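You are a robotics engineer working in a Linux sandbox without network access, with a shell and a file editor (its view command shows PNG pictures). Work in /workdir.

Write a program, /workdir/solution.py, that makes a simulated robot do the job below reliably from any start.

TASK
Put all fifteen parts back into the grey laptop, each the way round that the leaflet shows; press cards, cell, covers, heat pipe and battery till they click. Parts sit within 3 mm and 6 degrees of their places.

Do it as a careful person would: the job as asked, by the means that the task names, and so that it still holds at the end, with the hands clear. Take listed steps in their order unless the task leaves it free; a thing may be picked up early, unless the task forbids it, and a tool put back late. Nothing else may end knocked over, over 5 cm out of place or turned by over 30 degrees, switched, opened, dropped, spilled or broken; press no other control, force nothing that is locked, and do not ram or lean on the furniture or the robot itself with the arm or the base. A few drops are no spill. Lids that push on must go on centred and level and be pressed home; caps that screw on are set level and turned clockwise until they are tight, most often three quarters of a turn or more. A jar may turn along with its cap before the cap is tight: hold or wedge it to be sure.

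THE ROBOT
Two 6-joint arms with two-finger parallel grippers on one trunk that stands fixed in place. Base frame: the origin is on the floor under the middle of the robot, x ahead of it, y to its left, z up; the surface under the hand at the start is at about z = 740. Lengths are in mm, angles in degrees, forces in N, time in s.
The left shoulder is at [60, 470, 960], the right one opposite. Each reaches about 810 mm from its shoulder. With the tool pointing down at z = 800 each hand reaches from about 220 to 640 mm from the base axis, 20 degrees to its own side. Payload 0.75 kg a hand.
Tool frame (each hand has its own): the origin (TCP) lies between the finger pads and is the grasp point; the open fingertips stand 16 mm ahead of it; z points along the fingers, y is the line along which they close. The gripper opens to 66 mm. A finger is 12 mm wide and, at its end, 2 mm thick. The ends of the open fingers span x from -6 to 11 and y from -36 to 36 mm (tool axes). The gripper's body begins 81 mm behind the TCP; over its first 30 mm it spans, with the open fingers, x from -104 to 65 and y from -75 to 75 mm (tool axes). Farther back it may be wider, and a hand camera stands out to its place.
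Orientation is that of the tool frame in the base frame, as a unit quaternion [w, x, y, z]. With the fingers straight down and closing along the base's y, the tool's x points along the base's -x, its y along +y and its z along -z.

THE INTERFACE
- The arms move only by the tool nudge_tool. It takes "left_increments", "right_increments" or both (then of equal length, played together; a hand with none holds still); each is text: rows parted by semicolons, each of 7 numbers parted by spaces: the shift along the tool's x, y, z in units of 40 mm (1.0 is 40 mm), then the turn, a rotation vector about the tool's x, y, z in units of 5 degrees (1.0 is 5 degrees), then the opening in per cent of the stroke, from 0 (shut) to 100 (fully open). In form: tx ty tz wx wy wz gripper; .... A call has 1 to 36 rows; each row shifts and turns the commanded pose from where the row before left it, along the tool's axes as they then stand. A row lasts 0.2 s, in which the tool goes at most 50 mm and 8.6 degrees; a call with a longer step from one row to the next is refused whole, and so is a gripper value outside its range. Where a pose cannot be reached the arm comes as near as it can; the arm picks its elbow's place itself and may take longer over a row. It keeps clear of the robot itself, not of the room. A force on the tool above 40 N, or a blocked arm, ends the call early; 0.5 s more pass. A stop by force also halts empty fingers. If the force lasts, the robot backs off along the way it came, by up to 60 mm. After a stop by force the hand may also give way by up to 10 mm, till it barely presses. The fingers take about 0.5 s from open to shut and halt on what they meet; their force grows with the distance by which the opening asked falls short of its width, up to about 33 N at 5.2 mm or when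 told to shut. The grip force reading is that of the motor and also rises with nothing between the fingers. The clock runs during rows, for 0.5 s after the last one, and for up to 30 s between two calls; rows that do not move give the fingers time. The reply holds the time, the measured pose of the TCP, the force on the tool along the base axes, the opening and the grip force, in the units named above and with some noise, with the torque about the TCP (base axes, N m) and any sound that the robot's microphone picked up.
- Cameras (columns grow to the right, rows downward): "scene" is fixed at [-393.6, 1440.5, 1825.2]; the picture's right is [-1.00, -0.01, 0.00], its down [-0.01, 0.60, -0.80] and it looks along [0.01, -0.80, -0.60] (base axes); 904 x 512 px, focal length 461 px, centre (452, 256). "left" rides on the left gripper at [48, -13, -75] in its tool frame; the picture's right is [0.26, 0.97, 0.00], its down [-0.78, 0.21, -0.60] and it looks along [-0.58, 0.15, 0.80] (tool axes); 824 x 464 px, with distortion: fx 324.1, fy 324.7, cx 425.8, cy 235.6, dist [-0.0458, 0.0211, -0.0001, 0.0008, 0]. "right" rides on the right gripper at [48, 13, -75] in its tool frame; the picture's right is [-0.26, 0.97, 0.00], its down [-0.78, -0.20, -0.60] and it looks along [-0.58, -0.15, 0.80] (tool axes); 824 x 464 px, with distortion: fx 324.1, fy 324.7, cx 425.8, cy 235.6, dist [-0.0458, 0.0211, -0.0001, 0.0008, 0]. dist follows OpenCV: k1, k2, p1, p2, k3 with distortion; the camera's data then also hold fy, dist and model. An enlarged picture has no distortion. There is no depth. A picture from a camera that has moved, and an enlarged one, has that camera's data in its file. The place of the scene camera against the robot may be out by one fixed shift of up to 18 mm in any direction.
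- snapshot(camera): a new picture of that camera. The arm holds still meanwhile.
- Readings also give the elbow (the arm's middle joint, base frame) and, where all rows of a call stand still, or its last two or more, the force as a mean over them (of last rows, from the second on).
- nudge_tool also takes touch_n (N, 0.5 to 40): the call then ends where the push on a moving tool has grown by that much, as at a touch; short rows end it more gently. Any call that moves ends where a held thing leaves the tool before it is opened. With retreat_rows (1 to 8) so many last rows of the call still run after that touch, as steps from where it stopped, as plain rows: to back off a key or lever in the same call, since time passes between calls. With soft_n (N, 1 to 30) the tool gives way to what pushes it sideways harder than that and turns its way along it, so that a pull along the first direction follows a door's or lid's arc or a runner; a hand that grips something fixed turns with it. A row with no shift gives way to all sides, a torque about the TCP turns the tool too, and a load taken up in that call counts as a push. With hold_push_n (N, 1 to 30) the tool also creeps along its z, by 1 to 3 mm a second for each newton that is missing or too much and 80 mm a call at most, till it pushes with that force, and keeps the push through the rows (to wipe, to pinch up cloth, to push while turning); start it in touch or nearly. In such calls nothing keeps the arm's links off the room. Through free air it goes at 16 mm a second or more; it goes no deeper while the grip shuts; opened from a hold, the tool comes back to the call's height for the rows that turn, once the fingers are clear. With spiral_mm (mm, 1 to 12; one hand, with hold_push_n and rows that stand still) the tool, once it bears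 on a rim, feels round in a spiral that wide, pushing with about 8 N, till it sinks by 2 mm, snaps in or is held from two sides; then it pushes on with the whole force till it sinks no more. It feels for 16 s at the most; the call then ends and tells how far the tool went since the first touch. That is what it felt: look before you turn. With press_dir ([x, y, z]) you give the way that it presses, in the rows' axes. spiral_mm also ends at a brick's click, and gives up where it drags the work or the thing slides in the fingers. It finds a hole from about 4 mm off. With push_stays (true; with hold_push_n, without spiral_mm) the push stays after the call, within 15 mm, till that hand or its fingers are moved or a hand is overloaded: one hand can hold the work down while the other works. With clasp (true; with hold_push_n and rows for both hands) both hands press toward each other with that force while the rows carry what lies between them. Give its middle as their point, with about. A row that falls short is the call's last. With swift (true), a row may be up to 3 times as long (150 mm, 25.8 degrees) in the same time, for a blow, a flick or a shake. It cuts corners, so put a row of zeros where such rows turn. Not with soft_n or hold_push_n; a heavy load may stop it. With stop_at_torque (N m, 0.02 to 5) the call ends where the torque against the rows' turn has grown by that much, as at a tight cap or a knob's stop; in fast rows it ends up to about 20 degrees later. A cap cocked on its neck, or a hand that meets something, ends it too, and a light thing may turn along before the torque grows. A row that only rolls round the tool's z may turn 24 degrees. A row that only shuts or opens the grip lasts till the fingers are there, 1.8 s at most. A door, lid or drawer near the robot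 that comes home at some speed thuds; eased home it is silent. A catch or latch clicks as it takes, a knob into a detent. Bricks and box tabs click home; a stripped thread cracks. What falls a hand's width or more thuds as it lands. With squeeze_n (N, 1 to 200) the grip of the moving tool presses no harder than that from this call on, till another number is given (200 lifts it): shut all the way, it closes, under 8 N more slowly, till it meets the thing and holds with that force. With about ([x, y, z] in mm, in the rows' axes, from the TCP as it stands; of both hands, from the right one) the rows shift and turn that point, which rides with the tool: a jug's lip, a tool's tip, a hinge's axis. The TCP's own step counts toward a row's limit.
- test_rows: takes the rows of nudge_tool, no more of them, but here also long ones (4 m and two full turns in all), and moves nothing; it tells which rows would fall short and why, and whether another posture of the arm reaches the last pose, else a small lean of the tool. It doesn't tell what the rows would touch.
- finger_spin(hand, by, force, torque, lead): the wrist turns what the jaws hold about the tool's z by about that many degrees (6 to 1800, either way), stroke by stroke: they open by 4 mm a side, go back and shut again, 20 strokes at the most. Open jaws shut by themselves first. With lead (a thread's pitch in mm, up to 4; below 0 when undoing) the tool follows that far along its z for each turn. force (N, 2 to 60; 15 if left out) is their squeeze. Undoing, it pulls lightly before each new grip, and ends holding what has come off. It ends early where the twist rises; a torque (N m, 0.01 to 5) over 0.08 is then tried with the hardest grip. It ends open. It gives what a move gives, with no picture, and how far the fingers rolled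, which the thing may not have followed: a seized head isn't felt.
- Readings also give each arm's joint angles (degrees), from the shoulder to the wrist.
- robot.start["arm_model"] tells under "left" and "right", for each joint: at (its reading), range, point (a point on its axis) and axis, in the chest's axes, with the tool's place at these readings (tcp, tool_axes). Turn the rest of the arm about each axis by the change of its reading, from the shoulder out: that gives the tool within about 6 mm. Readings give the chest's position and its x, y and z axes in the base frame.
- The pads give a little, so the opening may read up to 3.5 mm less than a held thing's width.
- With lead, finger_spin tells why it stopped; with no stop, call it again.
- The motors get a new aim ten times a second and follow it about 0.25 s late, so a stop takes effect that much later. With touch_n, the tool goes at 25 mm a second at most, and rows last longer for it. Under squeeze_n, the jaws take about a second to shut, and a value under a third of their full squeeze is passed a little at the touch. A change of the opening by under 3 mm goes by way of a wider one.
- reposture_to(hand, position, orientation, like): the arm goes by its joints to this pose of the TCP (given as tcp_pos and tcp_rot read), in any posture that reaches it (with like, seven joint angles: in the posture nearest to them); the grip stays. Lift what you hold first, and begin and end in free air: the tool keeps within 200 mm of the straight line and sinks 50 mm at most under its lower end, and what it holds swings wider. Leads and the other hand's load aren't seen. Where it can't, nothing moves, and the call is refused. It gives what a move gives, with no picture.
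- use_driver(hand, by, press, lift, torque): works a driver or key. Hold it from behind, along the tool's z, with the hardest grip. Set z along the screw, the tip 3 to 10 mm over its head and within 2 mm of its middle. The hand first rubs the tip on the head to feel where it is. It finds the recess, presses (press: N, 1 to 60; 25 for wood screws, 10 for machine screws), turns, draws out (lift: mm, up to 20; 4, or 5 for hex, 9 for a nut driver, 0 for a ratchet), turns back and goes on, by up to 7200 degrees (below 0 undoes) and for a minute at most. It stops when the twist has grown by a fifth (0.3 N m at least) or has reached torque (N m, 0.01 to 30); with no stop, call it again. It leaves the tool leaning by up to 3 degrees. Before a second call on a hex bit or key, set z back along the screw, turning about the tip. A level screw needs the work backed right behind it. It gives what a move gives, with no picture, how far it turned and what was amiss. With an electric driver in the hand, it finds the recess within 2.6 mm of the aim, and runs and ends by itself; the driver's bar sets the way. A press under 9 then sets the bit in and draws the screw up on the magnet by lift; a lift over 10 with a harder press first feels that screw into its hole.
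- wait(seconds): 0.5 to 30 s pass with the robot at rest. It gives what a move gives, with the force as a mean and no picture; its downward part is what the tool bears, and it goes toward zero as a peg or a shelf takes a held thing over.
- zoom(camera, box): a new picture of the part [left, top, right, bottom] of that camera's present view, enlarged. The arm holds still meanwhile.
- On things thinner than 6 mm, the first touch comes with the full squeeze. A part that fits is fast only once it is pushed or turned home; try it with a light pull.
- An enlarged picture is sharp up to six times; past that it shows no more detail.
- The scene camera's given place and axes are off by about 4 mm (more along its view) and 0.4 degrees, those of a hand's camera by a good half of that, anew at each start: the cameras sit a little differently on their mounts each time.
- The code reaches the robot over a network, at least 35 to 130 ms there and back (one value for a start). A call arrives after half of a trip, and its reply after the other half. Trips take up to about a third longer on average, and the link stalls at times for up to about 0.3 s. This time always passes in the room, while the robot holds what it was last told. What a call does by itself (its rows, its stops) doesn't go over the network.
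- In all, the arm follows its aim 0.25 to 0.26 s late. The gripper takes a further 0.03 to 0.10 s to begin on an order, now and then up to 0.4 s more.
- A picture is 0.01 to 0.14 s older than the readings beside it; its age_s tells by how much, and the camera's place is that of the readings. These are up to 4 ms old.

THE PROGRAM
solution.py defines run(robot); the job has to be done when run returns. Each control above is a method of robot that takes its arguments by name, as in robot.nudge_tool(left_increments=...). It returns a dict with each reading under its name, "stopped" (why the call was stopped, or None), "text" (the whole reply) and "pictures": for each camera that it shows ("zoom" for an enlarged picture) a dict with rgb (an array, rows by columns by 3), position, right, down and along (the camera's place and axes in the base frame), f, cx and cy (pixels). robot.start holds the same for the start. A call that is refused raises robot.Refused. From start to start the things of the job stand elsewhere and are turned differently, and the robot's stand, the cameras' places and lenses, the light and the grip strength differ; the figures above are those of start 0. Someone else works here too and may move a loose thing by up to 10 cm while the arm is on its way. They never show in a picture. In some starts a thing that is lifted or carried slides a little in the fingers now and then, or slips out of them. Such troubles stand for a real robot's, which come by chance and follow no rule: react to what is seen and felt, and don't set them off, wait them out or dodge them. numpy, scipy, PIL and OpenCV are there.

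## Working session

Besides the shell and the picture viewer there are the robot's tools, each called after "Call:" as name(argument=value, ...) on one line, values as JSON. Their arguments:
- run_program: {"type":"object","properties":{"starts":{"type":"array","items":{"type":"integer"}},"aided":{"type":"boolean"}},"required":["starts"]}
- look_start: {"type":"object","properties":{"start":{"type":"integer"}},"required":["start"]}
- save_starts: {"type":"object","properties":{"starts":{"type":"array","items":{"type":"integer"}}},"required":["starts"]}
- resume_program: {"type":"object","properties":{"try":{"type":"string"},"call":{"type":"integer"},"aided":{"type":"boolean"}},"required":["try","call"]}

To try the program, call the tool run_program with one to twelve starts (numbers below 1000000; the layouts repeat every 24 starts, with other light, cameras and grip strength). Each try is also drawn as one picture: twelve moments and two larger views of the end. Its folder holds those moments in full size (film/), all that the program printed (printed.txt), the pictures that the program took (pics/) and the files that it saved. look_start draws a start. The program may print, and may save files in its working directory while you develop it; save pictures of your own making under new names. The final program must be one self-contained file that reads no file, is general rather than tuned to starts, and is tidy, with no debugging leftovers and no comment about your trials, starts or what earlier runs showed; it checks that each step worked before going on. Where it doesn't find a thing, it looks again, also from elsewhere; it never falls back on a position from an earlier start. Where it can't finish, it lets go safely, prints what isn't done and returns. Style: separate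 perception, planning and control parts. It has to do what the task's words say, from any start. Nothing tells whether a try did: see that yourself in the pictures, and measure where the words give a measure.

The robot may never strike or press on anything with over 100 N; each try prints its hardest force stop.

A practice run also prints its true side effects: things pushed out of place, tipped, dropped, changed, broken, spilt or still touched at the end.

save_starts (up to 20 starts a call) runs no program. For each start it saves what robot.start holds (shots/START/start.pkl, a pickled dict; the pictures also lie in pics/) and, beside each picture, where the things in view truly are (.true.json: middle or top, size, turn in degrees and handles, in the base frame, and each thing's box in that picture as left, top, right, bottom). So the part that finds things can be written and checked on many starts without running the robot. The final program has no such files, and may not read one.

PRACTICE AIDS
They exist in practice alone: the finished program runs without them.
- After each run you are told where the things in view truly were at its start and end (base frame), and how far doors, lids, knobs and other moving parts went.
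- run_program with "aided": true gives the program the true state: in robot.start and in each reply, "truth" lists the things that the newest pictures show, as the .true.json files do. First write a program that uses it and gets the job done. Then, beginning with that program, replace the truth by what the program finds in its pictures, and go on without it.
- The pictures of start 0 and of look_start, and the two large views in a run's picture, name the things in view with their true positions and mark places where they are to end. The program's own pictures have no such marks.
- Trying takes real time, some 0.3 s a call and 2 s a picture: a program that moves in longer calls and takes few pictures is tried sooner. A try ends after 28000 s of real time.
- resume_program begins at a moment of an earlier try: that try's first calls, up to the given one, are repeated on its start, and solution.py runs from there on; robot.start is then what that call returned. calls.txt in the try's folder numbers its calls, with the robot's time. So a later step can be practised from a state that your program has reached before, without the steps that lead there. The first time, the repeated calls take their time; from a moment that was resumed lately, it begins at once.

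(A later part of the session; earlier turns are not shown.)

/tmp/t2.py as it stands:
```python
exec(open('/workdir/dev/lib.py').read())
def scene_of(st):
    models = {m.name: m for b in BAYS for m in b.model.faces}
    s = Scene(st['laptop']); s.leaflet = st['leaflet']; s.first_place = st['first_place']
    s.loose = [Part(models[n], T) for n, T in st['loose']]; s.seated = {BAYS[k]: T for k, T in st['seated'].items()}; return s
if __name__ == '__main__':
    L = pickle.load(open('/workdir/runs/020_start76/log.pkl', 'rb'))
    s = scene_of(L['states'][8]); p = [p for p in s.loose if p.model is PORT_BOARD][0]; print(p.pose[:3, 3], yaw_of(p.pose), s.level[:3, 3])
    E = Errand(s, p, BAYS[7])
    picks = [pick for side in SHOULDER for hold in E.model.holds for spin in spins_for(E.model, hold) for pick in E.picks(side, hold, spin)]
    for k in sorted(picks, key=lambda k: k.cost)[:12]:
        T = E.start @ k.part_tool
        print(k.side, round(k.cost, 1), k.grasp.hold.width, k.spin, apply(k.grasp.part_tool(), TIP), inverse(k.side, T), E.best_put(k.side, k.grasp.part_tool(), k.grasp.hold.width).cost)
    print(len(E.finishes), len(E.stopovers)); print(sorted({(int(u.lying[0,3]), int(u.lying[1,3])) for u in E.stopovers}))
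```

```bash
cd /workdir && cat src/40_scene.py src/50_plan.py
```

```text
# ---------------------------------------------------------------- perception: the scene

TABLE, BOARD, LAPTOP_LEVEL, PEDESTAL = 740.0, 745.0, 751.3, 752.0
SIDEWAYS, BEFORE, BEHIND = 590, 255, 330    # how far from the laptop's middle a part of it may lie
TRUSTED = 0.55            # the share of its edges from which a thing counts as seen
UNMISTAKABLE = 0.78       # the merit from which a part is believed to lie face down or on another
LEANING = 5.0             # the tilt from which a part counts as leaning on something
LEAFLET_HALF, LEAFLET_RISE, LEAFLET_LEAN = 213.0, 257.0, 153.0


@dataclass(eq=False)
class Part:
    model: Model
    pose: np.ndarray
    inspected: bool = False    # whether it was tried in its bay as it lies now


def backing(model, sighting):
    """How well the edges in a picture bear out a sighting; not at all if too little of the part is in view."""
    return sighting.support * (sighting.length > 0.45 * min(sum(model.size[:2]), 150) and tilt_of(sighting.pose) < 50)


def trusted(model, sighting):
    if backing(model, sighting) < TRUSTED:
        raise Trouble(f'the {model.name} is not where it should be')
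    return sighting.pose


def merit(view, model, sighting):
    """How well a sighting matches the model in shape and colour: a true one comes to 0.5 or more."""
    return backing(model, sighting) - colour_error(view, model.prisms, sighting.pose)


def twin_turns(model):
    """The turns after which a part's outline looks the same though the part does not."""
    return np.arange(0, model.period or 1, 360 if model is HEAT_PIPE else 90 if model.size[0] == model.size[1] else 180)


def fit_part(view, model, guess, spread, reach):
    """Like fit; a pattern on the part can hold a fit some steps off, so the next steps are tried as well."""
    best = fit(view, model.prisms, guess, spread, reach)
    for way in (-1, 1) if model.repeat and best.support > 0.5 else ():
        step = shift(*np.multiply(way, model.repeat))
        while backing(model, other := fit(view, model.prisms, best.pose @ step, spread, 1.5)) > best.support + 0.015:
            best = other
    return best


def search(view, model, plane, extent, count):
    """The things on a plane that look most like a part, as (merit, sighting)."""
    turns, reach = twin_turns(model), float(np.clip(model.radius / 5, 4, 18))
    spread, found = (7, 7, 4, 3, 3, 5) if model.period else (3, 3, 3, 1, 1, 1), []
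    for guess in candidates(view, model, plane, extent, model.period / len(turns) / 2, count):
        sightings = [fit_part(view, model, guess, spread, reach)]
        if sightings[0].support > 0.3:
            sightings += [fit_part(view, model, guess @ turn(z=angle), spread, reach) for angle in turns[1:]]
            sightings += [fit_part(view, model, rough.pose, (4, 4, 4, 5, 5, 2), 5)
                          for rough in sightings if model.period and 0.45 < rough.support < 0.85]
        found.append(max(((merit(view, model, s), s) for s in sightings), key=lambda pair: pair[0]))
    return found


def sight(view, model, guess, doubt):
    """Measure a part that lies within about doubt (mm) of the guess and is seldom tilted from it."""
    def near(start, within):
        swing = min(5.0, 1 + np.degrees(within / model.radius))
        steady = fit_part(view, model, start, (within, within, min(within, 3), 0.7, 0.7, swing), 2.5 * within)
        if not model.period or steady.support > 0.93:
            return steady
        tilted = fit_part(view, model, steady.pose, (2, 2, 3, 5, 5, swing), 5)
        return tilted if backing(model, tilted) > backing(model, steady) + 0.06 else steady

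    best = near(guess, doubt)
    if backing(model, best) < 0.8 and doubt > 2:
        others = [near(start, 2.5) for start in candidates(view, model, guess, (4 * doubt, 4 * doubt), 15, 2)]
        best = max([best] + others, key=lambda sighting: backing(model, sighting) + 0.05 * (sighting is best))
    return best


def sight_held(view, model, held):
    """Measure a part in the hand, where it can only have slid and swung between the pads."""
    closing, best = np.abs(held[1, :3]), Sighting(view.tool @ held)
    for slide, swing in ((1.5, 2.0), (6.0, 10.0)):
        spread = (np.r_[slide - (slide - 0.7) * closing, 1.2 + swing * closing] if model.period
                  else (slide, 0.5, 1, 1, 1, 1))
        seen = fit_part(view, model, view.tool @ held, spread, 3 * slide)
        if backing(model, seen) > backing(model, best) + 0.1:
            best = seen
        if backing(model, best) > 0.8:
            break
    return best


def right_face(view, model, lying):
    """Whether a picture allows that a part lies with this face up: its front is marked and its back is blank."""
    excess = markings(view, model.prisms[0], lying) - (0.09 if model.period else 0.027)
    return len(model.faces) == 1 or not (excess > 0 if model.upright else excess < 0)


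def identify(view, model, guess):
    """The model and pose of a part near the guess, whichever way round and up it lies."""
    for face in model.faces:
        sightings = [sight(view, face, guess @ turn(z=angle), 5) for angle in twin_turns(face)]
        value, best = max(((merit(view, face, s), s) for s in sightings), key=lambda pair: pair[0])
        if value > (0.7 if face.upright and face.period else 0.5) and right_face(view, face, best.pose):
            return face, best.pose
    raise Trouble(f'the {model.name} is no longer where it was')


def overlap(a, b):
    """Whether the middle of either part lies within the other."""
    return any((np.abs(apply(inv(one.pose), other.pose[:3, 3])[:2]) < np.array(one.model.size[:2]) / 2).all()
               for one, other in ((a, b), (b, a)))


def find_laptop(view, around, prisms=LAPTOP.prisms, extent=(200, 200), swing=25, covers=()):
    model = Model('laptop', LAPTOP.size, prisms)
    guesses = candidates(view, model, around, extent, swing, 3) or [around]
    return max((fit(view, prisms, guess, (20, 20, 20, 5, 5, 5), 10, covers) for guess in guesses),
               key=lambda sighting: sighting.support)


def find_leaflet(views, world_laptop):
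    """The pose of the middle of the leaflet's lower edge: a pale sheet that leans back behind the laptop."""
    across, up = np.linspace(-LEAFLET_HALF, LEAFLET_HALF, 20), np.linspace(20, 120, 8)
    slope = np.array([0, LEAFLET_LEAN, LEAFLET_RISE]) / math.hypot(LEAFLET_LEAN, LEAFLET_RISE)
    inside = [[x, 0, 0] + 8 * slope for x in across]
    outside = [[x, -12, 0] for x in across]
    for way, height in itertools.product((-1, 1), up):
        inside.append([way * (LEAFLET_HALF - 8), 0, 0] + height * slope)
        outside.append([way * (LEAFLET_HALF + 12), 0, 0] + height * slope)
    feet = np.array([[x, y, TABLE - LAPTOP_LEVEL] for x in range(-160, 161, 5) for y in range(150, 281, 5)])
    scores = np.zeros(len(feet))
    for view in views:
        least, most = view.image.min(2), view.image.max(2)
        pale = np.where(view.hidden, np.nan, least / (most + 5) * np.minimum(least / 110, 1)).astype(np.float32)
        a, b = (sample(pale, view.pixels(world_laptop, feet[:, None] + points), beyond=(np.nan,))
                for points in (inside, outside))
        scores += np.nansum(a - b, axis=1)
    return world_laptop @ shift(*feet[cv2.blur(scores.reshape(65, -1), (3, 3)).argmax()])


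class Scene:
    """What is known of the laptop, the parts in it and the parts that are still loose."""

    def __init__(self, laptop):
        self.laptop = laptop
        self.first_place = self.level
        self.leaflet = self.level @ shift(0, 175, TABLE - LAPTOP_LEVEL)
        self.loose, self.seated = [], {}    # seated: for each filled bay, the part's pose in the laptop's frame
        self.doubted = []                   # finds that could not be picked up
        self.stands = []                    # the thin parts as they lay at first, each on a little stand

    def surroundings(self):
        """The corners of the blocks to keep clear of behind the laptop: its neighbours, and the leaflet in steps."""
        steps = [block(-LEAFLET_HALF - 6, LEAFLET_HALF + 6, share * LEAFLET_LEAN - 6, 200,
                       0, (share + 0.03) * LEAFLET_RISE, WHITE) for share in np.arange(0, 1, 0.03)]
        return ([apply(self.first_place, prism.corners()) for prism in NEIGHBOURS]
                + [apply(self.leaflet, step.corners()) for step in steps])

    @property
    def level(self):
        """The laptop's pose on the level table; the measured one carries the errors of the arm that saw it."""
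        return shift(*self.laptop[:2, 3], LAPTOP_LEVEL) @ turn(z=yaw_of(self.laptop))

    def settled(self, measured, least_tilt=LEANING):
        """A part's measured pose as it counts for planning."""
        if self.in_laptop(measured[:3, 3]):
            return self.level @ inv(self.laptop) @ measured
        lying = measured if tilt_of(measured) > least_tilt else levelled(measured)
        return pose([*measured[:2, 3], np.clip(measured[2, 3] + 2, TABLE, PEDESTAL)], lying[:3, :3])

    def laptop_prisms(self):
        return LAPTOP.prisms + [prism.moved(lying) for bay, lying in self.seated.items() for prism in bay.model.prisms]

    def parts(self, kind):
        """The parts of a kind whose places are known, seated or loose."""
        seated = [Part(bay.model, self.laptop @ lying) for bay, lying in self.seated.items()]
        return [part for part in seated + self.loose if part.model.kind is kind]

    def missing(self, kind):
        return sum(bay.model is kind for bay in BAYS) - len(self.parts(kind))

    def wanted(self):
        """The kinds of part that are missing."""
        return [model for model in dict.fromkeys(bay.model for bay in BAYS) if self.missing(model) > 0]

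    def in_laptop(self, position):
        return (np.abs(apply(inv(self.laptop), position)[:2]) < np.array(LAPTOP.size[:2]) / 2).all()

    def covers(self):
        return [(part.model, part.pose) for part in self.loose if self.in_laptop(part.pose[:3, 3])]

    def track_laptop(self, view, covers):
        """Measure the laptop anew in a close picture."""
        seen = fit(view, self.laptop_prisms(), self.level, (3, 3, 2, 0.5, 0.5, 0.8), 9, covers + self.covers())
        unmoved = norm(seen.pose[:3, 3] - self.laptop[:3, 3]) < 3
        if seen.support < (0.75 * TRUSTED if unmoved else TRUSTED) or seen.length < 60:
            raise Trouble('the laptop is not where it should be')
        self.laptop = seen.pose

    def credit(self, part):
        """What a part's place adds to the merit of its sighting; the leaflet, fans' hubs and bare stands mislead."""
        u, v, _ = apply(inv(self.first_place), part.pose[:3, 3])
        across, beyond, _ = apply(inv(self.leaflet), part.pose[:3, 3])
        hub = part.model.kind is CELL and any(norm((fan.pose - part.pose)[:2, 3]) < 13 for fan in self.parts(FAN))
        stand = part.model.upright is WIRELESS and any(overlap(part, first) for first in self.stands)
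        remote = abs(u) > SIDEWAYS or not -BEFORE < v < BEHIND
        if remote or hub or stand or (abs(across) < LEAFLET_HALF and beyond > 15):
            return -1.0
        return -0.07 * sum(other.model is part.model and overlap(part, other) for other in self.doubted)

    def finds(self, view, model):
        """What may be a part in a wide picture, as (merit, length of its edges, part)."""
        eye, ahead = view.camera[:3, 3], view.camera[:3, :3] @ np.linalg.inv(view.lens) @ [412, 230, 1]
        middle = eye + ahead * (BOARD - eye[2]) / ahead[2]
        plane = shift(*middle[:2], BOARD + 2) @ turn(z=np.degrees(np.arctan2(view.camera[1, 0], view.camera[0, 0])))
        reach = np.minimum(norm(middle - eye) / view.lens[0, 0] * np.array([412, 260]), 450)
        for value, seen in search(view, model, plane, reach, 2 + 2 * self.missing(model.kind)):
            shown = seen.length / (2 * sum(model.size[:2]))
            if (shown > 0.84 and right_face(view, model, seen.pose)) if model.upright else shown > 0.45:
                part = Part(model, self.settled(seen.pose, 12))
                yield value + self.credit(part), seen.length, part

    def discover(self, views, kinds, last_resort=False):
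        """Add the missing parts of these kinds that the pictures show.

        As a last resort also those that the pictures only suggest, and those that lie face down or on another part.
        """
        models = [face for kind in kinds for face in kind.faces] if last_resort else kinds
        finds = [find for view, model in itertools.product(views, models) for find in self.finds(view, model)]
        for value, _, part in sorted(finds, key=lambda find: -find[0] * find[1] ** 0.25):
            model = part.model
            least = UNMISTAKABLE if model.upright else (0.58 if model.period else 0.66) - 0.17 * last_resort
            rivals = self.parts(model.kind) + ([] if last_resort and value > UNMISTAKABLE else self.loose)
            if value > least and self.missing(model.kind) > 0 and not any(overlap(part, other) for other in rivals):
                self.loose.append(part)

# ---------------------------------------------------------------- planning: postures and paths

PLATFORM_FRONT, PLATFORM_TOP, BASE_RADIUS = 174.0, 855.0, 100.0    # the robot's own body, with the room it keeps
# Points on the gripper's body, the block opposite its camera, the camera and the wrist, in the tool's frame.
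GRIPPER = np.array([[x, y, z] for xs, ys, zs in (
    ((-35, -2, 30), np.linspace(-75, 75, 11), (-81, -111)), ((-104, -85, -60), (-24, -8, 8, 24), (-81, -125)),
    ((50, 70), np.linspace(-38, 38, 6), (-72, -125)), ((-45, 45), (-45, 45), (-200,)))
    for x in xs for y in ys for z in zs], float)
FINGER_SKIN = np.array([[x, y, 15.2 - back] for back in (0, 2, 5, 10, 20, 35) for y in (0, 1.5 + 0.38 * back)
                        for x in np.linspace(-0.9 - 0.32 * back, 9.1 + 0.21 * back, 5)])
FINGERTIP = FINGER_BLADE[[2, 0]]    # the two corners of a tip, the second on the camera's side
CARRYING_ROOM = 16.0
OVERSHOOT = 12.0    # how much higher a long move is aimed, since it may end too low
FOLD = np.array([0, -0.5, 1, 0, -0.5, 0])    # the change of the joints that draws the hand in


def leeway(q):
    """How far each joint is from its nearer limit."""
    return np.minimum(q - LOWEST_JOINTS, HIGHEST_JOINTS - q)


def strain(side, tools):
    """What poses of the tool cost the arm; infinite where it cannot take them or those just above them."""
    room = np.minimum(leeway(inverse(side, tools)), leeway(inverse(side, shift(z=25) @ tools)))
    costs = ((1 - room / 12).clip(0) + 3 * (1 - room / 2).clip(0)).sum(-1)
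    return np.where(room.min(-1) < 0, math.inf, costs)


def body_room(points):
    """How far a set of points stays from the robot's own body."""
    platform = np.maximum(points[..., 0] - PLATFORM_FRONT, points[..., 2] - PLATFORM_TOP)
    return np.minimum(platform, stretch(points) - BASE_RADIUS).min(-1)


def pose_error(tool, goal, point):
    """The shift of a point of the tool and the turn, in the base's axes, that take the tool to the goal."""
    return np.r_[apply(goal, point) - apply(tool, point), rotvec(goal @ inv(tool))]


def jacobian(side, q, point):
    tool = forward(side, q)
    return np.array([pose_error(tool, forward(side, q + 0.01 * axis), point) for axis in np.eye(6)]).T / 0.01


def nearest_posture(side, tool, near, point):
    """The posture for a pose of the tool; at the arm's limits the tool leans so that the point still gets there."""
    q = inverse(side, tool)
    if leeway(q).min() >= 0 and abs(q[5] - near[5]) < 120:
        return q
    return least_squares(lambda q: pose_error(forward(side, q), tool, point) * [1, 1, 1, 0.2, 0.2, 0.6],
                         np.clip(near, LOWEST_JOINTS, HIGHEST_JOINTS), bounds=(LOWEST_JOINTS, HIGHEST_JOINTS)).x


def bearing(side, point):
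    """The direction from an arm's shoulder to a point."""
    return math.degrees(math.atan2(point[1] - SHOULDER[side][1], point[0] - SHOULDER[side][0]))


def stretch(points):
    """How far points are from the nearer shoulder, seen from above."""
    return np.min([np.linalg.norm((points - shoulder)[..., :2], axis=-1) for shoulder in SHOULDER.values()], axis=0)


def viewpoint(side, mount, target, distance, heading):
    """A posture that shows target in the part of the picture above the fingers, from as steeply as it can."""
    upright = facing(heading, 16.0) @ shift(*-apply(mount, distance * np.array([0, -0.33, 0.94])))
    outward = bearing(side, target)
    for lean in (0, -10, 10, -20, 20, -30, -40):
        tool = shift(*target) @ turn(z=outward) @ turn(y=lean) @ turn(z=-outward) @ upright
        q = inverse(side, tool)
        if leeway(q).min() >= 0 and stretch(apply(tool, GRIPPER)).min() > BASE_RADIUS + 10:
            return q
    return None


def spaced(side, start, end, step):
    """Joint angles from start (left out) to end, so close that the tool goes step mm at most between them."""
    for count in itertools.count(1):
        path = np.linspace(start, end, count + 1)
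        tools = [forward(side, q) for q in path]
        moves = (inv(a) @ b for a, b in zip(tools, tools[1:]))
        if all(norm(move[:3, 3]) <= step and norm(rotvec(move)) <= step * 0.18 for move in moves):
            return list(path[1:])


def raised(side, q, height):
    """The posture with the hand so much higher, by the shoulder alone."""
    reach = norm(forward(side, q)[:2, 3] - SHOULDER[side][:2])
    return q - np.eye(6)[1] * np.degrees(height / reach)


class Relief:
    """The heights of everything that the hands could meet, on a millimetre grid."""
    CORNER, CELLS = np.array([0, -850]), np.array([1100, 1700])

    def __init__(self, scene, without=None):
        self.heights = np.full(self.CELLS[::-1], TABLE - 10, np.float32)
        self.firm = np.zeros(self.CELLS[::-1], np.uint8)    # where a part could be laid on top
        posts = LAPTOP_RIM + [post for bay in BAYS for post in bay.guides]
        shapes = [(apply(scene.level, prism.corners()), 1) for prism in scene.laptop_prisms()]
        shapes += [(apply(scene.level, post.corners()), 0) for post in posts]
        shapes += [(apply(part.pose, prism.corners()), 0) for part in scene.loose if part is not without
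                   for prism in part.model.prisms]
        shapes += [(corners, 0) for corners in scene.surroundings()]
        for corners, firm in sorted(shapes, key=lambda shape: shape[0][:, 2].max()):
            paint(self.heights, corners[:, :2] - self.CORNER, float(corners[:, 2].max()))
            paint(self.firm, corners[:, :2] - self.CORNER, firm)
        self.near = cv2.dilate(self.heights, np.ones((3, 3)))
        self.around = np.maximum(cv2.dilate(self.heights, np.ones((17, 17))), PEDESTAL)
        self.around[:, :int(PLATFORM_FRONT - self.CORNER[0])] = PLATFORM_TOP
        for x, y, z in SHOULDER.values():
            paint(self.around, disc(x, y, BASE_RADIUS, 0, 0, GREY).outline - self.CORNER, z + 100)

    def under(self, grid, points):
        cells = np.clip(np.round(points[..., :2]).astype(int) - self.CORNER, 0, self.CELLS - 1)
        return grid[cells[..., 1], cells[..., 0]]

    def room(self, heights, points):
        return (points[..., 2] - self.under(heights, points)).min(-1)

    def finger_room(self, tools, opening):
        return self.room(self.near, apply_each(tools, np.vstack(finger_pieces(opening, [FINGER_SKIN]))))

    def crowding(self, tools, opening, width=None):
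        """What it costs to have the hand at poses and to shut it there to a width; infinite if it hits something."""
        gripper = apply_each(tools, GRIPPER)
        fingers, body = self.finger_room(tools, opening), self.room(self.around, gripper)
        costs = (0.8 - fingers).clip(0) + 6 * (-1 - fingers).clip(0) + (9 - body).clip(0) / 3
        costs += (16 - body_room(gripper)).clip(0) / 4
        if width:
            shutting = np.minimum(self.finger_room(tools, width + 1), self.finger_room(tools, (width + opening) / 2))
            costs += 8 * (np.minimum(fingers, 0.5) - shutting - 0.5).clip(0)
        return np.where((fingers < -2.5) | (body < 3), math.inf, costs)

    def reach_costs(self, side, tools, opening, width=None):
        """Strain and crowding together, for many poses of the tool."""
        costs = strain(side, tools)
        costs[costs < math.inf] += self.crowding(tools[costs < math.inf], opening, width)
        return costs


def route(side, start, end, relief, load, step):
    """A low path between two postures that keeps the hand and its load (points in the tool's frame) clear."""
    points, plain = np.vstack([GRIPPER, load]), np.array([start] + spaced(side, start, end, step))
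    arch = np.sin(np.linspace(0, np.pi, len(plain))).clip(0) ** 0.6
    options = []
    for fold in (0, 12, 25, 45, -15):
        path = np.clip(plain + fold * arch[:, None] * FOLD, LOWEST_JOINTS, HIGHEST_JOINTS)
        lifts = np.zeros(len(path))
        for k, q in enumerate(path):
            while lifts[k] < 400 and relief.room(
                    relief.around, apply(forward(side, raised(side, q, lifts[k])), points)) < CARRYING_ROOM:
                lifts[k] += 4 + lifts[k] / 10
        lifts = np.max([np.r_[lifts[1:], 0], lifts, np.r_[0, lifts[:-1]]], axis=0)
        lifts = np.minimum(np.maximum.accumulate(lifts), np.maximum.accumulate(lifts[::-1])[::-1])
        options.append((lifts.max() + abs(fold), [raised(side, q, lift) for q, lift in zip(path, lifts)]))
        if lifts.max() < 25:
            break
    return [raised(side, q, OVERSHOOT) for q in min(options, key=lambda option: option[0])[1] + [end]]
```

```bash
cd /workdir && cat src/60_control.py src/20_kin.py; cat dev/flip.py dev/hook.py dev/mk.sh
```

```text
# ---------------------------------------------------------------- control

PLAY = np.array([0.3, 2.7, 0.55, 0.42, 0.5, 0.6])          # how far a joint's aim must swing back before it reverses
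SCATTER = np.array([0.08, 0.1, 0.08, 0.15, 0.12, 0.2])     # by how much a joint misses a small step
STIFFNESS = np.array([43, 265, 227, 10.4, 37, 10.4])       # N m per radian
ALL_JOINTS, SHOULDER_ONLY = np.ones(6, bool), np.arange(6) == 1
WIDE_FRAME, FULL_FRAME = [190, 0, 660, 264], [0, 0, 824, 464]


class Link:
    """The way to the robot's controls. It listens for the catches: latched tells that one took and has not let go."""

    def __init__(self, robot):
        self.robot, self.latched = robot, False

    def call(self, control, **arguments):
        try:
            reply = getattr(self.robot, control)(**arguments)
        except self.robot.Refused as refusal:
            raise Trouble(f'refused: {refusal}') from refusal
        heard = str(reply.get('heard'))
        self.latched = (self.latched or 'snap' in heard) and 'pop' not in heard
        return reply


class Arm:
    """One arm with its gripper and camera. Poses and joint angles are true ones: readings plus offsets."""

    def __init__(self, link, side):
        self.link, self.side = link, side
        self.offsets = np.zeros(6)
        self.take_readings(link.robot.start)
        self.aim, self.opening = self.read.copy(), STROKE
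        self.sag = np.array([0.05, -0.9, 0.5, 0.0, 0.0, 0.0])    # aim less reading in the middle of the play
        self.way = np.zeros(6)                                   # the way each joint last moved
        self.halted = False
        self.mount = inv(forward(side, self.read)) @ camera_pose(link.robot.start['pictures'][side])

    def take_readings(self, reply):
        rotation = Rotation.from_quat(reply[self.side + '_tcp_rot'], scalar_first=True).as_matrix()
        self.read = inverse(self.side, pose(reply[self.side + '_tcp_pos'], rotation))
        self.gap = reply[self.side + '_finger_gap']

    def holds(self, width):
        return self.opening == 0 and self.gap > width / 2

    def grips(self, hold):
        """Whether the fingers have shut squarely on a hold; the pads give a little."""
        return hold.width - 3.3 < self.gap < hold.width + 1.5

    @property
    def joints(self):
        return self.read + self.offsets

    @property
    def tool(self):
        return forward(self.side, self.joints)

    def look(self, frame=FULL_FRAME):
        picture = self.link.call('zoom', camera=self.side, box=frame)['pictures']['zoom']
        return View(picture, self, self.read, self.gap)

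    def send(self, aims, rest=0):
        """Play aims for the joints as rows, and then some rows of rest."""
        steps = []
        for aim in aims:
            for q in spaced(self.side, self.aim, aim, 47.0):
                steps.append(inv(forward(self.side, self.aim)) @ forward(self.side, q))
                self.aim = q
        percent = self.opening / STROKE * 100
        rows = [' '.join(f'{value:.5f}' for value in (*step[:3, 3] / 40, *rotvec(step) / 5, percent))
                for step in steps + [np.eye(4)] * rest]
        try:
            for first in range(0, len(rows), 36):
                reply = self.link.call('nudge_tool', **{self.side + '_increments': ';'.join(rows[first:first + 36])})
                self.take_readings(reply)
                hitches = [reply['stopped']] + [text for name, text in reply.items() if 'out of reach' in name]
                if any(hitches):
                    raise Trouble('; '.join(filter(None, hitches)))
        except Trouble:
            self.aim, self.halted = self.read + self.sag, True
            raise

    def regain(self):
        """After a stop the robot's aim is not known: give it a new one outright. The hand must be in free air."""
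        if self.halted:
            self.aim = np.clip(self.read + self.sag, LOWEST_JOINTS, HIGHEST_JOINTS)
            tool = forward(self.side, self.aim)
            self.take_readings(self.link.call(
                'reposture_to', hand=self.side, position=tool[:3, 3].tolist(), like=np.insert(self.aim, 2, 0).tolist(),
                orientation=Rotation.from_matrix(tool[:3, :3]).as_quat(scalar_first=True).tolist()))
            self.halted = False

    def follow(self, path, rest=1, moving=ALL_JOINTS, free=True):
        """Go through joint angles, leading the moving joints by their friction; free: the hand touches nothing."""
        aims, last, way = [], self.joints, np.zeros(6)
        for q in path:
            way = np.where(moving & (np.abs(q - last) > 0.02), np.sign(q - last), way)
            aims.append(np.where(moving, q - self.offsets, self.read) + self.sag + way * PLAY / 2)
            last = q
        self.send(aims, rest)
        self.way = np.where(way != 0, way, self.way)
        if free:
            lag = self.aim - self.read
            self.sag = np.where(way != 0, lag - way * PLAY / 2, np.clip(self.sag, lag - PLAY / 2, lag + PLAY / 2))

    def go(self, q, step=45.0, free=True):
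        self.follow(spaced(self.side, self.joints, q, step), free=free)

    def reach(self, tool, point, step=20.0, free=True):
        self.go(nearest_posture(self.side, tool, self.joints, point), step, free)

    def creep(self, goal, point, weights, tolerance, tries=4):
        """Bring the tool to a near pose, each time by the joints that promise the least miss.

        weights turns a pose_error into the misses that count, in mm. Returns the miss that is left.
        """
        for left in range(tries, -1, -1):
            miss = weights @ pose_error(self.tool, goal, point)
            if norm(miss) < tolerance or not left:
                break
            effects, options = weights @ jacobian(self.side, self.joints, point), []
            for choice in itertools.product((False, True), repeat=6):
                used = effects * choice
                step = np.linalg.solve(used.T @ used + 0.02 * np.eye(6), used.T @ miss)
                scatter = (SCATTER + 0.1 * PLAY * (step * self.way < 0)) * np.linalg.norm(used, axis=0)
                if ((self.joints + step > LOWEST_JOINTS - 3) & (self.joints + step < HIGHEST_JOINTS + 2)).all():
                    options.append((math.hypot(norm(miss - used @ step), norm(scatter)), np.array(choice), step))
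            _, choice, step = min(options, key=lambda option: option[0])
            if not choice.any():
                break
            self.follow([self.joints + step], moving=choice)
        return norm(miss)

    def rise(self, height, free=True):
        """Go up, or down, by the shoulder alone."""
        self.follow(spaced(self.side, self.joints, raised(self.side, self.joints, height), 6.0), 1, SHOULDER_ONLY, free)

    def haul(self, goal, point):
        """Drag something heavy to a pose, adding to the aim whatever the load holds the hand back by."""
        unloaded = self.sag
        try:
            for _ in range(5):
                if norm(pose_error(self.tool, goal, point)[:2]) > 4:
                    self.reach(goal, point, 6)
        finally:
            self.sag = unloaded
        self.follow([self.joints], free=False)

    def give(self, q, force, point):
        """How far the joints must aim beyond a posture for a point of the tool to push straight down."""
        return np.degrees(-np.degrees(jacobian(self.side, q, point)[2]) * force / 1000 / STIFFNESS)

    def lean(self, force, point, rest=1):
        """Push straight down with a point of the tool that already touches something."""
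        aim = self.read + self.sag + SHOULDER_ONLY * PLAY / 2 + self.give(self.joints, force, point)
        self.send(np.linspace(self.aim, aim, 3)[1:], rest)

    def stroke(self, move, force, point):
        """Draw a point of the tool that already touches something sideways, pushing down all the while."""
        start, lead = self.tool, np.zeros(3)
        for _ in range(4):
            left = (move - pose_error(start, self.tool, point)[:3]) * [1, 1, 0]
            if norm(left) < 0.7 + norm(move) / 8:
                return
            path = [nearest_posture(self.side, shift(*lead + share * left) @ start, self.joints, point)
                    for share in np.linspace(0, 1, 2 + int(norm(left) / 5))]
            self.follow([q + self.give(q, force, point) for q in path], free=False)
            lead += left

    def set_opening(self, opening, rest=3):
        self.opening = float(np.clip(opening, 0, STROKE))
        self.send([], rest)

# ---------------------------------------------------------------- kinematics

UPPER_ARM, UPPER_ARM_BEND, FOREARM, HAND = 305.94, 11.31, 300.0, 199.8
SHOULDER = {'left': np.array([60.0, 470.0, 960.0]), 'right': np.array([60.0, -470.0, 960.0])}
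SENSE = {'left': -1.0, 'right': 1.0}
LOWEST_JOINTS = np.array([-120.0, -80.0, 24.0, -140.0, 14.0, -174.0])
HIGHEST_JOINTS = np.array([120.0, 67.0, 170.0, 140.0, 120.0, 174.0])


def about_y(angle):
    c, s = math.cos(math.radians(angle)), math.sin(math.radians(angle))
    return np.array([[c, 0, s], [0, 1, 0], [-s, 0, c]])


def about_z(angle):
    c, s = math.cos(math.radians(angle)), math.sin(math.radians(angle))
    return np.array([[c, -s, 0], [s, c, 0], [0, 0, 1]])


def forward(side, q):
    """The tool's pose at the joint angles q."""
    sense = SENSE[side]
    waist = about_z(sense * q[0])
    upper, fore = waist @ about_y(q[1] + UPPER_ARM_BEND), waist @ about_y(q[1] + q[2])
    tool = fore @ about_z(sense * q[3]) @ about_y(q[4]) @ about_z(sense * q[5])
    return pose(SHOULDER[side] + UPPER_ARM * upper[:, 2] + FOREARM * fore[:, 2] + HAND * tool[:, 2], tool)


def inverse(side, tool):
    """The joint angles (elbow up, wrist bent down) for one or many poses of the tool; stretched out beyond reach."""
    sense = SENSE[side]
    x, y, z = (tool[..., :3, 3] - HAND * tool[..., :3, 2] - SHOULDER[side]).T
    cosine = (x * x + y * y + z * z - UPPER_ARM ** 2 - FOREARM ** 2) / (2 * UPPER_ARM * FOREARM)
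    bend = np.arccos(np.clip(cosine, -1, 1))
    waist = np.arctan2(y, x)
    upper = np.arctan2(np.hypot(x, y), z) - np.arctan2(FOREARM * np.sin(bend), UPPER_ARM + FOREARM * np.cos(bend))
    along_x, along_y, up = tool.T[:3, :3].swapaxes(0, 1)
    out, aside = np.cos(waist) * along_x + np.sin(waist) * along_y, np.cos(waist) * along_y - np.sin(waist) * along_x
    below = np.cos(upper + bend) * out - np.sin(upper + bend) * up
    ahead = np.sin(upper + bend) * out + np.cos(upper + bend) * up
    angles = np.degrees([sense * waist, upper, bend, sense * np.arctan2(aside[2], below[2]),
                         np.arccos(ahead[2].clip(-1, 1)), sense * np.arctan2(ahead[1], -ahead[0])])
    return angles.T + [0, -UPPER_ARM_BEND, UPPER_ARM_BEND, 0, 0, 0]


def facing(heading, pitch):
    """A downward tool with its camera toward heading, leaning so that the camera rises with pitch."""
    return pose(rotation=about_z(heading) @ np.diag([1.0, -1.0, -1.0]) @ about_y(pitch))

# ---- practice only: parts are turned face down on purpose
RNG, FLIPPED, WATCH, LOOKS = [None], set(), [None], [None]
KEY = {'wireless card': 'wireless', 'clock cell': 'cell', 'drive card': 'drive', 'port board': 'port', 'memory module': 'memory', 'heat spreader': 'spreader', 'heat pipe': 'pipe'}
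RATE = 0.4
@wrapped(Job, 'deliver')
def _(old, self, errand, arm, held, width, taken):
    k = BAYS.index(errand.bay)
    if k not in FLIPPED and k != 13 and held[0, 2] > 0.2 and RNG[0].random() < RATE:
        FLIPPED.add(k); note('   FORCED flip', errand.model.name); self.turn_over(arm, errand.model, held); raise Trouble('FORCED flip')
    FLIPPED.add(k)
    return old(self, errand, arm, held, width, taken)
@wrapped(Job, 'turn_over')
def _(old, self, arm, model, held):
    WATCH[0] = model.kind.name; old(self, arm, model, held)
@wrapped(Arm, 'set_opening')
def _(old, self, opening, *a):
    if WATCH[0] and self.opening == 0: note('   release at', apply(self.tool, TIP).round(), f'pitch {np.degrees(np.arcsin(self.tool[2, 0])):.0f} lowest {apply(self.tool, GRIPPER)[:, 2].min():.0f}', REPLY[0][self.side + '_ft_force'])
    old(self, opening, *a)
@wrapped(Job, 'seek')
def _(old, self, models, near):
    LOOKS[0] = 4 if self.begun else None
    try: old(self, models, near)
    finally: LOOKS[0] = None
@wrapped(Job, 'look_at')
def _(old, self, spot, distance):
    if LOOKS[0] is not None:
        LOOKS[0] -= 1
        if LOOKS[0] < 0: return None
    return old(self, spot, distance)
@wrapped(Link, 'call')
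def _(old, self, control, **k):
    if RNG[0] is None: RNG[0] = np.random.default_rng(int(abs(np.sum(self.robot.start['left_tcp_pos']) * 1000 + np.sum(self.robot.start['right_tcp_pos']) * 77)))
    r = old(self, control, **k)
    if WATCH[0] and control == 'zoom':
        found = [(t['centre'], t['yaw'], t.get('tilt')) for t in r.get('truth', []) if KEY.get(WATCH[0], WATCH[0]) in t['name']]
        if found: note('   TRUTH', WATCH[0], found); WATCH[0] = None
    return r
def print(*a):
    note('!!', *a)
    if 'FORCED' not in str(a[0]): builtins.print(f'{NOW[0]:.0f}', str(a[0])[:70])

# ---- development only
import pickle, time, traceback, base64, zlib, sys, builtins
np.set_printoptions(suppress=True, precision=2, linewidth=200)
LOG, SEEN, MOVES, NOW, CALLS, STATES, TAG, JOB = [], [], [], [0.0], [0], [], [''], []
NOTES, REPLY = open('notes.txt', 'w'), [None]
def note(*a): builtins.print(f'{NOW[0]:6.1f} #{CALLS[0]}', *a, flush=True, file=NOTES)
def print(*a): note('!!', *a); builtins.print(f'{NOW[0]:.0f}', str(a[0])[:110])
def wrapped(owner, name):
    def deco(f):
        old = owner[name] if isinstance(owner, dict) else getattr(owner, name)
        new = lambda *a, **k: f(old, *a, **k)
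        owner.__setitem__(name, new) if isinstance(owner, dict) else setattr(owner, name, new)
    return deco
G = globals()
@wrapped(Arm, 'look')
def _(old, self, *a):
    v = old(self, *a); v.number = len(LOG); s = JOB[0].scene
    LOG.append(dict(side=self.side, jpg=cv2.imencode('.jpg', v.image.astype('u1'), [1, 96])[1], lens=v.lens, joints=v.joints, gap=v.gap, offsets=self.offsets.copy(), mount=self.mount.copy(), given=None, t=NOW[0], tag=TAG[0], by=sys._getframe(2).f_code.co_name + '/' + sys._getframe(3).f_code.co_name, call=CALLS[0],
                    seated=s and {BAYS.index(b): T for b, T in s.seated.items()}, loose=s and [(p.model.name, p.pose) for p in s.loose], laptop=s and s.laptop))
    return v
@wrapped(Arm, 'send')
def _(old, self, aims, rest=0):
    before = self.aim.copy(), self.read.copy()
    try: old(self, aims, rest)
    finally:
        r = REPLY[0] or self.link.robot.start
        MOVES.append(dict(side=self.side, before=before, aim=self.aim.copy(), read=self.read.copy(), n=len(aims), t=r['time_s'], sag=self.sag.copy(), force=r[self.side + '_ft_force'], torque=r[self.side + '_ft_torque'], gap=self.gap, opening=self.opening, call=CALLS[0], by=sys._getframe(2).f_code.co_name))
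@wrapped(Link, 'call')
def _(old, self, control, **k):
    CALLS[0] += 1; r = old(self, control, **k); NOW[0] = r.get('time_s', NOW[0])
    if control != 'zoom': REPLY[0] = r
    if r.get('heard') or r.get('stopped'): note('    heard', r.get('heard'), 'stopped', r.get('stopped'), control)
    return r
def seen(kind, view, model, guess, s):
    SEEN.append((view.number, model.name, s.pose, guess, s.support))
    note('    ' + kind, view.number, f'{s.support:.2f} {s.length:.0f}', s.pose[:3, 3] - guess[:3, 3], rotvec(inv(guess) @ s.pose), 'at', s.pose[:3, 3].round(1), f'tilt {tilt_of(s.pose):.1f}'); return s
@wrapped(G, 'sight')
def _(old, view, model, guess, doubt): return seen('sight', view, model, guess, old(view, model, guess, doubt))
@wrapped(G, 'sight_held')
def _(old, view, model, held): return seen('inhand', view, model, view.tool @ held, old(view, model, held))
LAST = [None]
@wrapped(G, 'fit')
def _(old, *a): LAST[0] = old(*a); return LAST[0]
@wrapped(Scene, 'track_laptop')
def _(old, self, view, *a):
    b = self.laptop
    try: old(self, view, *a)
    finally:
        s = LAST[0]; SEEN.append((view.number, 'laptop', s.pose, b, s.support))
        note('    laptop', view.number, f'{s.support:.2f} {s.length:.0f}', s.pose[:3, 3] - b[:3, 3], rotvec(inv(self.level) @ s.pose), f'z {s.pose[2, 3]:.1f}')
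@wrapped(Scene, 'discover')
def _(old, self, views, models, **k):
    before = list(self.loose); r = old(self, views, models, **k)
    if models and views: note(k or '', '  discover', [v.number for v in views], len(models), [(p.model.name, *p.pose[:2, 3].round().astype(int).tolist(), round(yaw_of(p.pose))) for p in self.loose if p not in before], 'missing', [m.name for m in self.wanted()]); return r
@wrapped(G, 'calibrate_joints')
def _(old, arms, *a):
    r = old(arms, *a); note('calibrated', r[0][:3, 3], r[1], [arm.offsets for arm in arms]); return r
@wrapped(Arm, 'creep')
def _(old, self, goal, point, *a):
    c, e = CALLS[0], pose_error(self.tool, goal, point); r = old(self, goal, point, *a)
    note('    creep', CALLS[0] - c, e.round(1), '->', pose_error(self.tool, goal, point).round(1), f'{r:.1f}'); return r
@wrapped(Errand, 'best_pick')
def _(old, self, tried):
    p = old(self, tried)
    if p.side: note('PICK', self.model.name, self.part.pose[:3, 3].round(), p.side, f'cost {p.cost:.1f} pitch {np.degrees(np.arcsin(p.grasp.part_tool()[2, 0])):.0f} spin {p.spin} width {p.grasp.hold.width} at', apply(p.grasp.part_tool(), TIP).round(0))
    return p
@wrapped(Job, 'grip')
def _(old, self, arm, model, lying, pick):
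    r = old(self, arm, model, lying, pick); note(f'  held gap {arm.gap}', 'tip in part', apply(inv(r), FINGERTIP).round(1).tolist(), 'turn', rotvec(r @ pick.grasp.part_tool()).round(1)); return r
LAND = [None, None]
@wrapped(Job, 'land')
def _(old, self, errand, arm, put, held):
    standing = put.standing; note('  land at', standing[:3, 3], round(tilt_of(standing)), f'standoff {errand.standoff(standing @ inv(held), arm.gap + 1):.1f}'); LAND[:] = standing, held
    try: old(self, errand, arm, put, held)
    finally: LAND[0] = None
    e = inv(self.scene.laptop @ standing) @ arm.tool @ LAND[1]; note('  landed', e[:3, 3], rotvec(e), 'latched' * self.link.latched)
@wrapped(Job, 'check_hold')
def _(old, self, arm, model, held):
    r = LAND[1] = old(self, arm, model, held)
    if LAND[0] is not None: e = inv(self.scene.laptop @ LAND[0]) @ arm.tool @ r; note('    off', e[:3, 3], rotvec(e))
    return r
@wrapped(Arm, 'lean')
def _(old, self, force, point, *a):
    old(self, force, point, *a); note('    lean', force, apply(inv(JOB[0].scene.laptop) @ self.tool, point), REPLY[0][self.side + '_ft_force'])
@wrapped(Job, 'inspect')
def _(old, self, view, part):
    lying = inv(self.scene.level) @ part.pose; r = old(self, view, part); note('  LIES', part.model.name, (inv(lying) @ r)[:3, 3], rotvec(inv(lying) @ r), 'latched' * self.link.latched); return r
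@wrapped(G, 'find_leaflet')
def _(old, views, laptop):
    r = old(views, laptop); note('leaflet', (inv(laptop) @ r)[:2, 3]); return r
@wrapped(Arm, 'stroke')
def _(old, self, move, force, point):
    b = self.tool; old(self, move, force, point); note('  STROKE', self.side, move, 'went', pose_error(b, self.tool, point), REPLY[0][self.side + '_ft_force'])
@wrapped(Arm, 'haul')
def _(old, self, goal, point):
    b, c = self.tool, CALLS[0]
    try: old(self, goal, point)
    finally: note('  HAUL', self.side, CALLS[0] - c, pose_error(b, goal, point), 'went', pose_error(b, self.tool, point), 'gap', self.gap)
@wrapped(Job, 'refind_laptop')
def _(old, self, *a):
    b = self.scene.laptop; r = old(self, *a); note('  refound laptop', r, self.scene.laptop[:3, 3] - b[:3, 3], f'{yaw_of(inv(b) @ self.scene.laptop):.1f}'); return r
@wrapped(G, 'best_spill')
def _(old, scene, side, model, held):
    r = old(scene, side, model, held); note('  SPILL', model.name, side, 'at', apply(r @ held, np.zeros(3)).round(), f'tilt {tilt_of(r @ held):.0f} pitch {np.degrees(np.arcsin(r[2, 0])):.0f}', inverse(side, r).round()); return r
@wrapped(G, 'right_face')
def _(old, view, model, lying):
    r = old(view, model, lying)
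    if sys._getframe(2).f_code.co_name == 'identify' and (not r or model.upright): note('    face', view.number, model.name, r, f'{markings(view, model.prisms[0], lying):.3f}')
    return r
@wrapped(Job, 'draw_laptop_nearer')
def _(old, self): STATES.append(state(self)); note('== haul state', len(STATES) - 1); old(self)
@wrapped(Job, 'refit')
def _(old, self, bay):
    if bay in self.scene.seated: return
    STATES.append(state(self)); TAG[0] = BAYS.index(bay); note('== bay', TAG[0], bay.model.name, 'state', len(STATES) - 1); old(self, bay)
    note('== done' if bay in self.scene.seated else '== FAILED', TAG[0])
@wrapped(Job, '__init__')
def _(old, self, robot): JOB[:] = [self]; old(self, robot)
def dump(**extra): pickle.dump(dict(views=LOG, seen=SEEN, moves=MOVES, states=STATES, **extra), open('log.pkl', 'wb'))
def state(job):
    s = job.scene
    return dict(calls=CALLS[0], bay=len(STATES), arms={k: {n: v for n, v in a.__dict__.items() if n != 'link'} for k, a in job.arms.items()},
                busy=job.busy and job.busy.side, laptop=s.laptop, leaflet=s.leaflet, first_place=s.first_place, stands=[(p.model.name, p.pose) for p in s.stands], loose=[(p.model.name, p.pose) for p in s.loose], seated={BAYS.index(b): T for b, T in s.seated.items()})
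def restore(robot, st):
    job = Job.__new__(Job); job.arms = {}; job.link = Link(robot); CALLS[0] = st['calls']; models = {m.name: m for b in BAYS for m in b.model.faces}; JOB[:] = [job]
    for k, d in st['arms'].items():
        a = job.arms[k] = Arm.__new__(Arm); a.link = job.link; a.__dict__.update(d)
    job.begun = {BAYS[k] for k in st['seated']}; job.busy = job.arms.get(st['busy']); s = job.scene = Scene(st['laptop']); s.leaflet = st['leaflet'] if 'leaflet' in st else pose(st['surroundings'][2][[4, 5]].mean(0) + [6, 0, 0], s.level[:3, :3]); s.first_place = st.get('first_place', s.level)
    s.stands = [Part(models[n], T) for n, T in st.get('stands', [])]; s.loose = [Part(models[n], T) for n, T in st['loose']]; s.seated = {BAYS[k]: T for k, T in st['seated'].items()}
    return job
_run = run
def run(robot):
    t = time.process_time()
    try: _run(robot)
    except Exception: traceback.print_exc(file=sys.stdout)
    note('cpu', round(time.process_time() - t), 'views', len(LOG)); dump()
#!/bin/bash
cd /workdir; cat src/*.py > solution.py; if [ -n "$1" ]; then cat dev/hook.py "$@" >> solution.py; fi; python -c "import ast;ast.parse(open('solution.py').read())" && wc -l solution.py
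```

```bash
cd /workdir && cat dev/spills.py dev/lib.py dev/show.py dev/n.sh /tmp/t39.py; ls runs 2>/dev/null | head -3; ls
```

```text
"spills.py RUN: each spill and how the part then lay (mm ahead of the fingers, aside; + turned over)"
exec(open('/workdir/dev/lib.py').read())
import re,collections
rows=collections.defaultdict(list)
for f in sorted(glob.glob(f'/workdir/runs/{sys.argv[1]}_start*/notes.txt')):
    cur=None
    for l in open(f):
        if 'SPILL' in l:
            name,side=l.split('SPILL ')[1].split(' at')[0].rsplit(' ',1); n=[float(x) for x in re.findall(r'-?\d+\.',l.split(' at ')[1])]
            z=forward(side,np.array(n[3:9]))[:2,2]
            cur=dict(s=f.split('start')[1][:-10],t=float(l.split()[0]),up='upturned' in name,at=n[:3],z=z/norm(z),tilt=int(l.split('tilt ')[1].split()[0]),res=None); rows[name.replace('upturned ','')].append(cur)
        elif cur and 'TRUTH' in l and cur['res'] is None:
            c=eval(l[l.index('[('):]); c=min(c,key=lambda x:(x[0][0]-cur['at'][0])**2+(x[0][1]-cur['at'][1])**2); d=np.array(c[0][:2])-cur['at'][:2]
            cur['res']=(round(d@cur['z']),round(d[0]*cur['z'][1]-d[1]*cur['z'][0]),c[2])
for name,R in rows.items():
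    R=[r for r in R if r['res']]
    for label,test in (('  ok ',lambda r:(r['res'][2]<45) if r['up'] else r['res'][2]>135),('  BAD',lambda r:not((r['res'][2]<45) if r['up'] else r['res'][2]>135))):
        print(name[:8],label,' '.join(f"{'U' if r['up'] else 'd'}{r['tilt']}h{r['at'][2]-742:.0f}:{r['res'][0]},{r['res'][1]}"+('E' if 45<r['res'][2]<135 else '') for r in R if test(r)))
import glob, pickle, sys, json, time
import os
for _f in sorted(glob.glob(os.environ.get('SRC', '/workdir/src') + '/*.py')): exec(compile(open(_f).read(), _f, 'exec'))
np.set_printoptions(suppress=True, precision=2, linewidth=220)
exec(open('/workdir/dev/truth.py').read())
def save(f, im): cv2.imwrite(f, np.ascontiguousarray(np.clip(im, 0, 255).astype('u1')[..., ::-1]))
def _m(p, R): return pose(p, Rotation.from_matrix(np.array(R).T).as_matrix())
CAM = {'left': _m([47.6, -13, -75], [[0.257, 0.966, 0], [-0.775, 0.206, -0.598], [-0.578, 0.153, 0.802]]), 'right': _m([47.6, 12.6, -74.8], [[-0.257, 0.966, 0], [-0.775, -0.206, -0.598], [-0.578, -0.153, 0.802]])}
class FakeArm:
    def __init__(s, side, offsets=None, mount=None): s.side = side; s.offsets = np.zeros(6) if offsets is None else np.array(offsets); s.mount = CAM[side] if mount is None else mount
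def draw(view, items, scale=1, gain=1):
    "items: (prisms, pose[, covers])"
    im = cv2.resize(np.clip(view.image * gain, 0, 255).astype('u1'), None, fx=scale, fy=scale, interpolation=cv2.INTER_CUBIC)
    for it in items:
        e = expected_edges(view, *it)
        if len(e.points) == 0: continue
        off, found = measure_edges(view.image, e, 3.0); found = ((abs(off) < 1.7) * found).max(1) > 0.5
        for p, f in zip((e.pixels + 0.5) * scale - 0.5, found): cv2.circle(im, tuple((p * 16).astype(int)), 12, (0, 255, 0) if f else (255, 0, 255), -1, cv2.LINE_AA, 4)
    return im
def montage(f, ims, cols, scale=1):
    ims = [cv2.resize(np.clip(i, 0, 255).astype('u1'), None, fx=scale, fy=scale, interpolation=cv2.INTER_AREA) for i in ims]
    h = max(i.shape[0] for i in ims); w = max(i.shape[1] for i in ims)
    M = np.zeros(((len(ims) + cols - 1) // cols * h, cols * w, 3), np.uint8)
    for k, im in enumerate(ims): M[k // cols * h:k // cols * h + im.shape[0], k % cols * w:k % cols * w + im.shape[1]] = im
    save(f, M)
def text(im, s, y=16): cv2.putText(im, s, (3, y), 0, 0.55, (255, 255, 0), 2); return im
def make_view(l, k=0):
    a = FakeArm(l['side'], l['offsets'], l['mount']); a.given_mount = l['given']; K = l['lens']
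    v = View(dict(rgb=cv2.imdecode(l['jpg'], 1), f=K[0, 0], cx=K[0, 2] + .5, cy=K[1, 2] + .5), a, l['joints'], l['gap']); v.tag = l['tag']; v.t = l['t']; v.number = k
    return v
class Lazy:
    def __init__(s, logs): s.logs = logs
    def __len__(s): return len(s.logs)
    def __getitem__(s, k): return make_view(s.logs[k], k)
def load(run, as_logged=True):
    L = pickle.load(open(f'/workdir/runs/{run}/log.pkl', 'rb'))
    return Lazy(L['views']), None, L
def calib(views, arms):
    for a in arms.values(): calibrate_mount(a, [v for v in views if v.arm is a and v.tag in ('sweep', 'first', 'calib')])
    for v in views: v.locate()
    S = []
    for v in views:
        if v.tag in ('first', 'calib'):
            C = candidates(v, LAPTOP, shift(520, 50, 750) @ turn(z=-90), (200, 200), 25, 3)
            s = max((fit(v, LAPTOP.prisms, c, (20, 20, 20, 5, 5, 5), 10) for c in C), key=lambda s: s.support)
            S.append((v, inv(v.camera) @ s.pose)); v.support = s.support; lap = s.pose
    lap, miss = calibrate_joints(list(arms.values()), S, shift(*lap[:2, 3], 750) @ turn(z=yaw_of(lap)))
    for v in views: v.locate()
    return lap, miss, S
NAMES = {'laptop touchpad': TOUCHPAD, 'laptop speaker': SPEAKER, 'cooling fan': FAN, 'green memory module': MEMORY, 'black drive card': DRIVE, 'white wireless card': WIRELESS, 'clock cell': CELL, 'red port board': PORT_BOARD, 'copper heat pipe': HEAT_PIPE, 'blue heat spreader': SPREADER, 'perforated shield': SHIELD, 'slim battery': BATTERY}
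def true_parts(s):
    return [(NAMES[t['name']], shift(t['centre'][0], t['centre'][1], t['centre'][2] - t['size'][2] / 2) @ turn(z=t['yaw']) @ shift(y=-7 if 'pipe' in t['name'] else 0), t) for t in truth(s % 24) if t['name'] in NAMES]
exec(open('/workdir/dev/lib.py').read())
"show.py [-cX0,Y0,X1,Y1] [-zZOOM] [-p] run views... [run views...]"
M = {b.model.name: b.model for b in BAYS}
args = sys.argv[1:]; ims = []; crop = None; plain = '-p' in args; z = 1
for a in args:
    if a.startswith('-c'): crop = [int(x) for x in a[2:].split(',')]
    elif a.startswith('-z'): z = float(a[2:])
for a in args:
    if a.startswith('-'): pass
    elif 'start' in a: views, arms, L = load(a, True); run = a
    else:
        k = int(a); v = views[k]; items = []; cov = []
        for s in L['seen']:
            if s[0] == k and s[1] != 'laptop': items = [(M[s[1]].prisms, s[2])]; cov = [(M[s[1]], s[2])]
        for s in L['seen']:
            if s[0] == k and s[1] == 'laptop':
                sc = Scene(s[2]); sc.seated = {BAYS[i]: T for i, T in L['views'][k]['seated'].items()}; items.append((sc.laptop_prisms(), s[2], cov))
        im = draw(v, [] if plain else items, z, 1.2)
        if crop: im = im[int(crop[1]*z):int(crop[3]*z), int(crop[0]*z):int(crop[2]*z)].copy()
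        ims.append(text(im, f"{run[4:]} {k} {L['views'][k]['by']}"))
montage('/tmp/a.png', ims, max(1, int(os.environ.get("W", 1700)) // ims[0].shape[1]))
#!/bin/bash
# n.sh RUN T0 T1: the notes between two times, without the small steps
awk -v a=$2 -v b=$3 '$1>=a && $1<=b' /workdir/runs/$1/notes.txt | grep -v "creep\|  laptop \|discover .*\[\] missing\|heard None" | sed 's/  */ /g; s/; the commanded pose.*//' | cut -c1-${4:-150}
__name__='x'; exec(open('/tmp/t2.py').read())
cv2.setNumThreads(1)
CASES=[('026_start49',267,FAN),('026_start50',599,PORT_BOARD),('026_start50',971,DRIVE),('026_start61',805,DRIVE),('026_start63',1036,SHIELD),('025_start111',389,MEMORY),('026_start65',293,FAN),('026_start68',0,FAN)]
models = {b.model.name: b.model for b in BAYS}
for run,t,kind in CASES[int(sys.argv[1])::2]:
    views,_,L=load(run)
    if not t: t=[float(l.split()[0]) for l in open(f'/workdir/runs/{run}/notes.txt') if 'FORCED fan' in l][-1] if 0 else [float(l.split()[0]) for l in open(f'/workdir/runs/{run}/notes.txt') if 'missing [\'fan' in l and float(l.split()[0])>100][0]-3
    ks=[k for k,l in enumerate(L['views']) if l['t']>=t and l['by'].startswith('overlook')][:10]
    l=L['views'][ks[0]]; sc=scene_of(L['states'][0]); sc.stands=[p for p in sc.loose if p.pose[2,3]>PEDESTAL-3]; sc.laptop=l['laptop']; sc.loose=[Part(models[n],T) for n,T in l['loose']]; sc.seated={BAYS[k]:T for k,T in l['seated'].items()}
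    before=list(sc.loose); F=sorted([(round(float(v),2),m.name,*p.pose[:3,3].round().tolist()) for k in ks for m in kind.faces for v,_,p in sc.finds(views[k],m)],reverse=True)[:3]
    sc.discover([views[k] for k in ks],[kind],True)
    print(run,len(sc.stands),[(p.model.name,p.pose[:3,3].round()) for p in sc.loose if p not in before],F,flush=True)
003_start1
004_start0
005_start0
dev
pics
runs
shots
solution.py
src
src_014
src_017
src_018
src_019
src_021
src_025
src_026
start0
```

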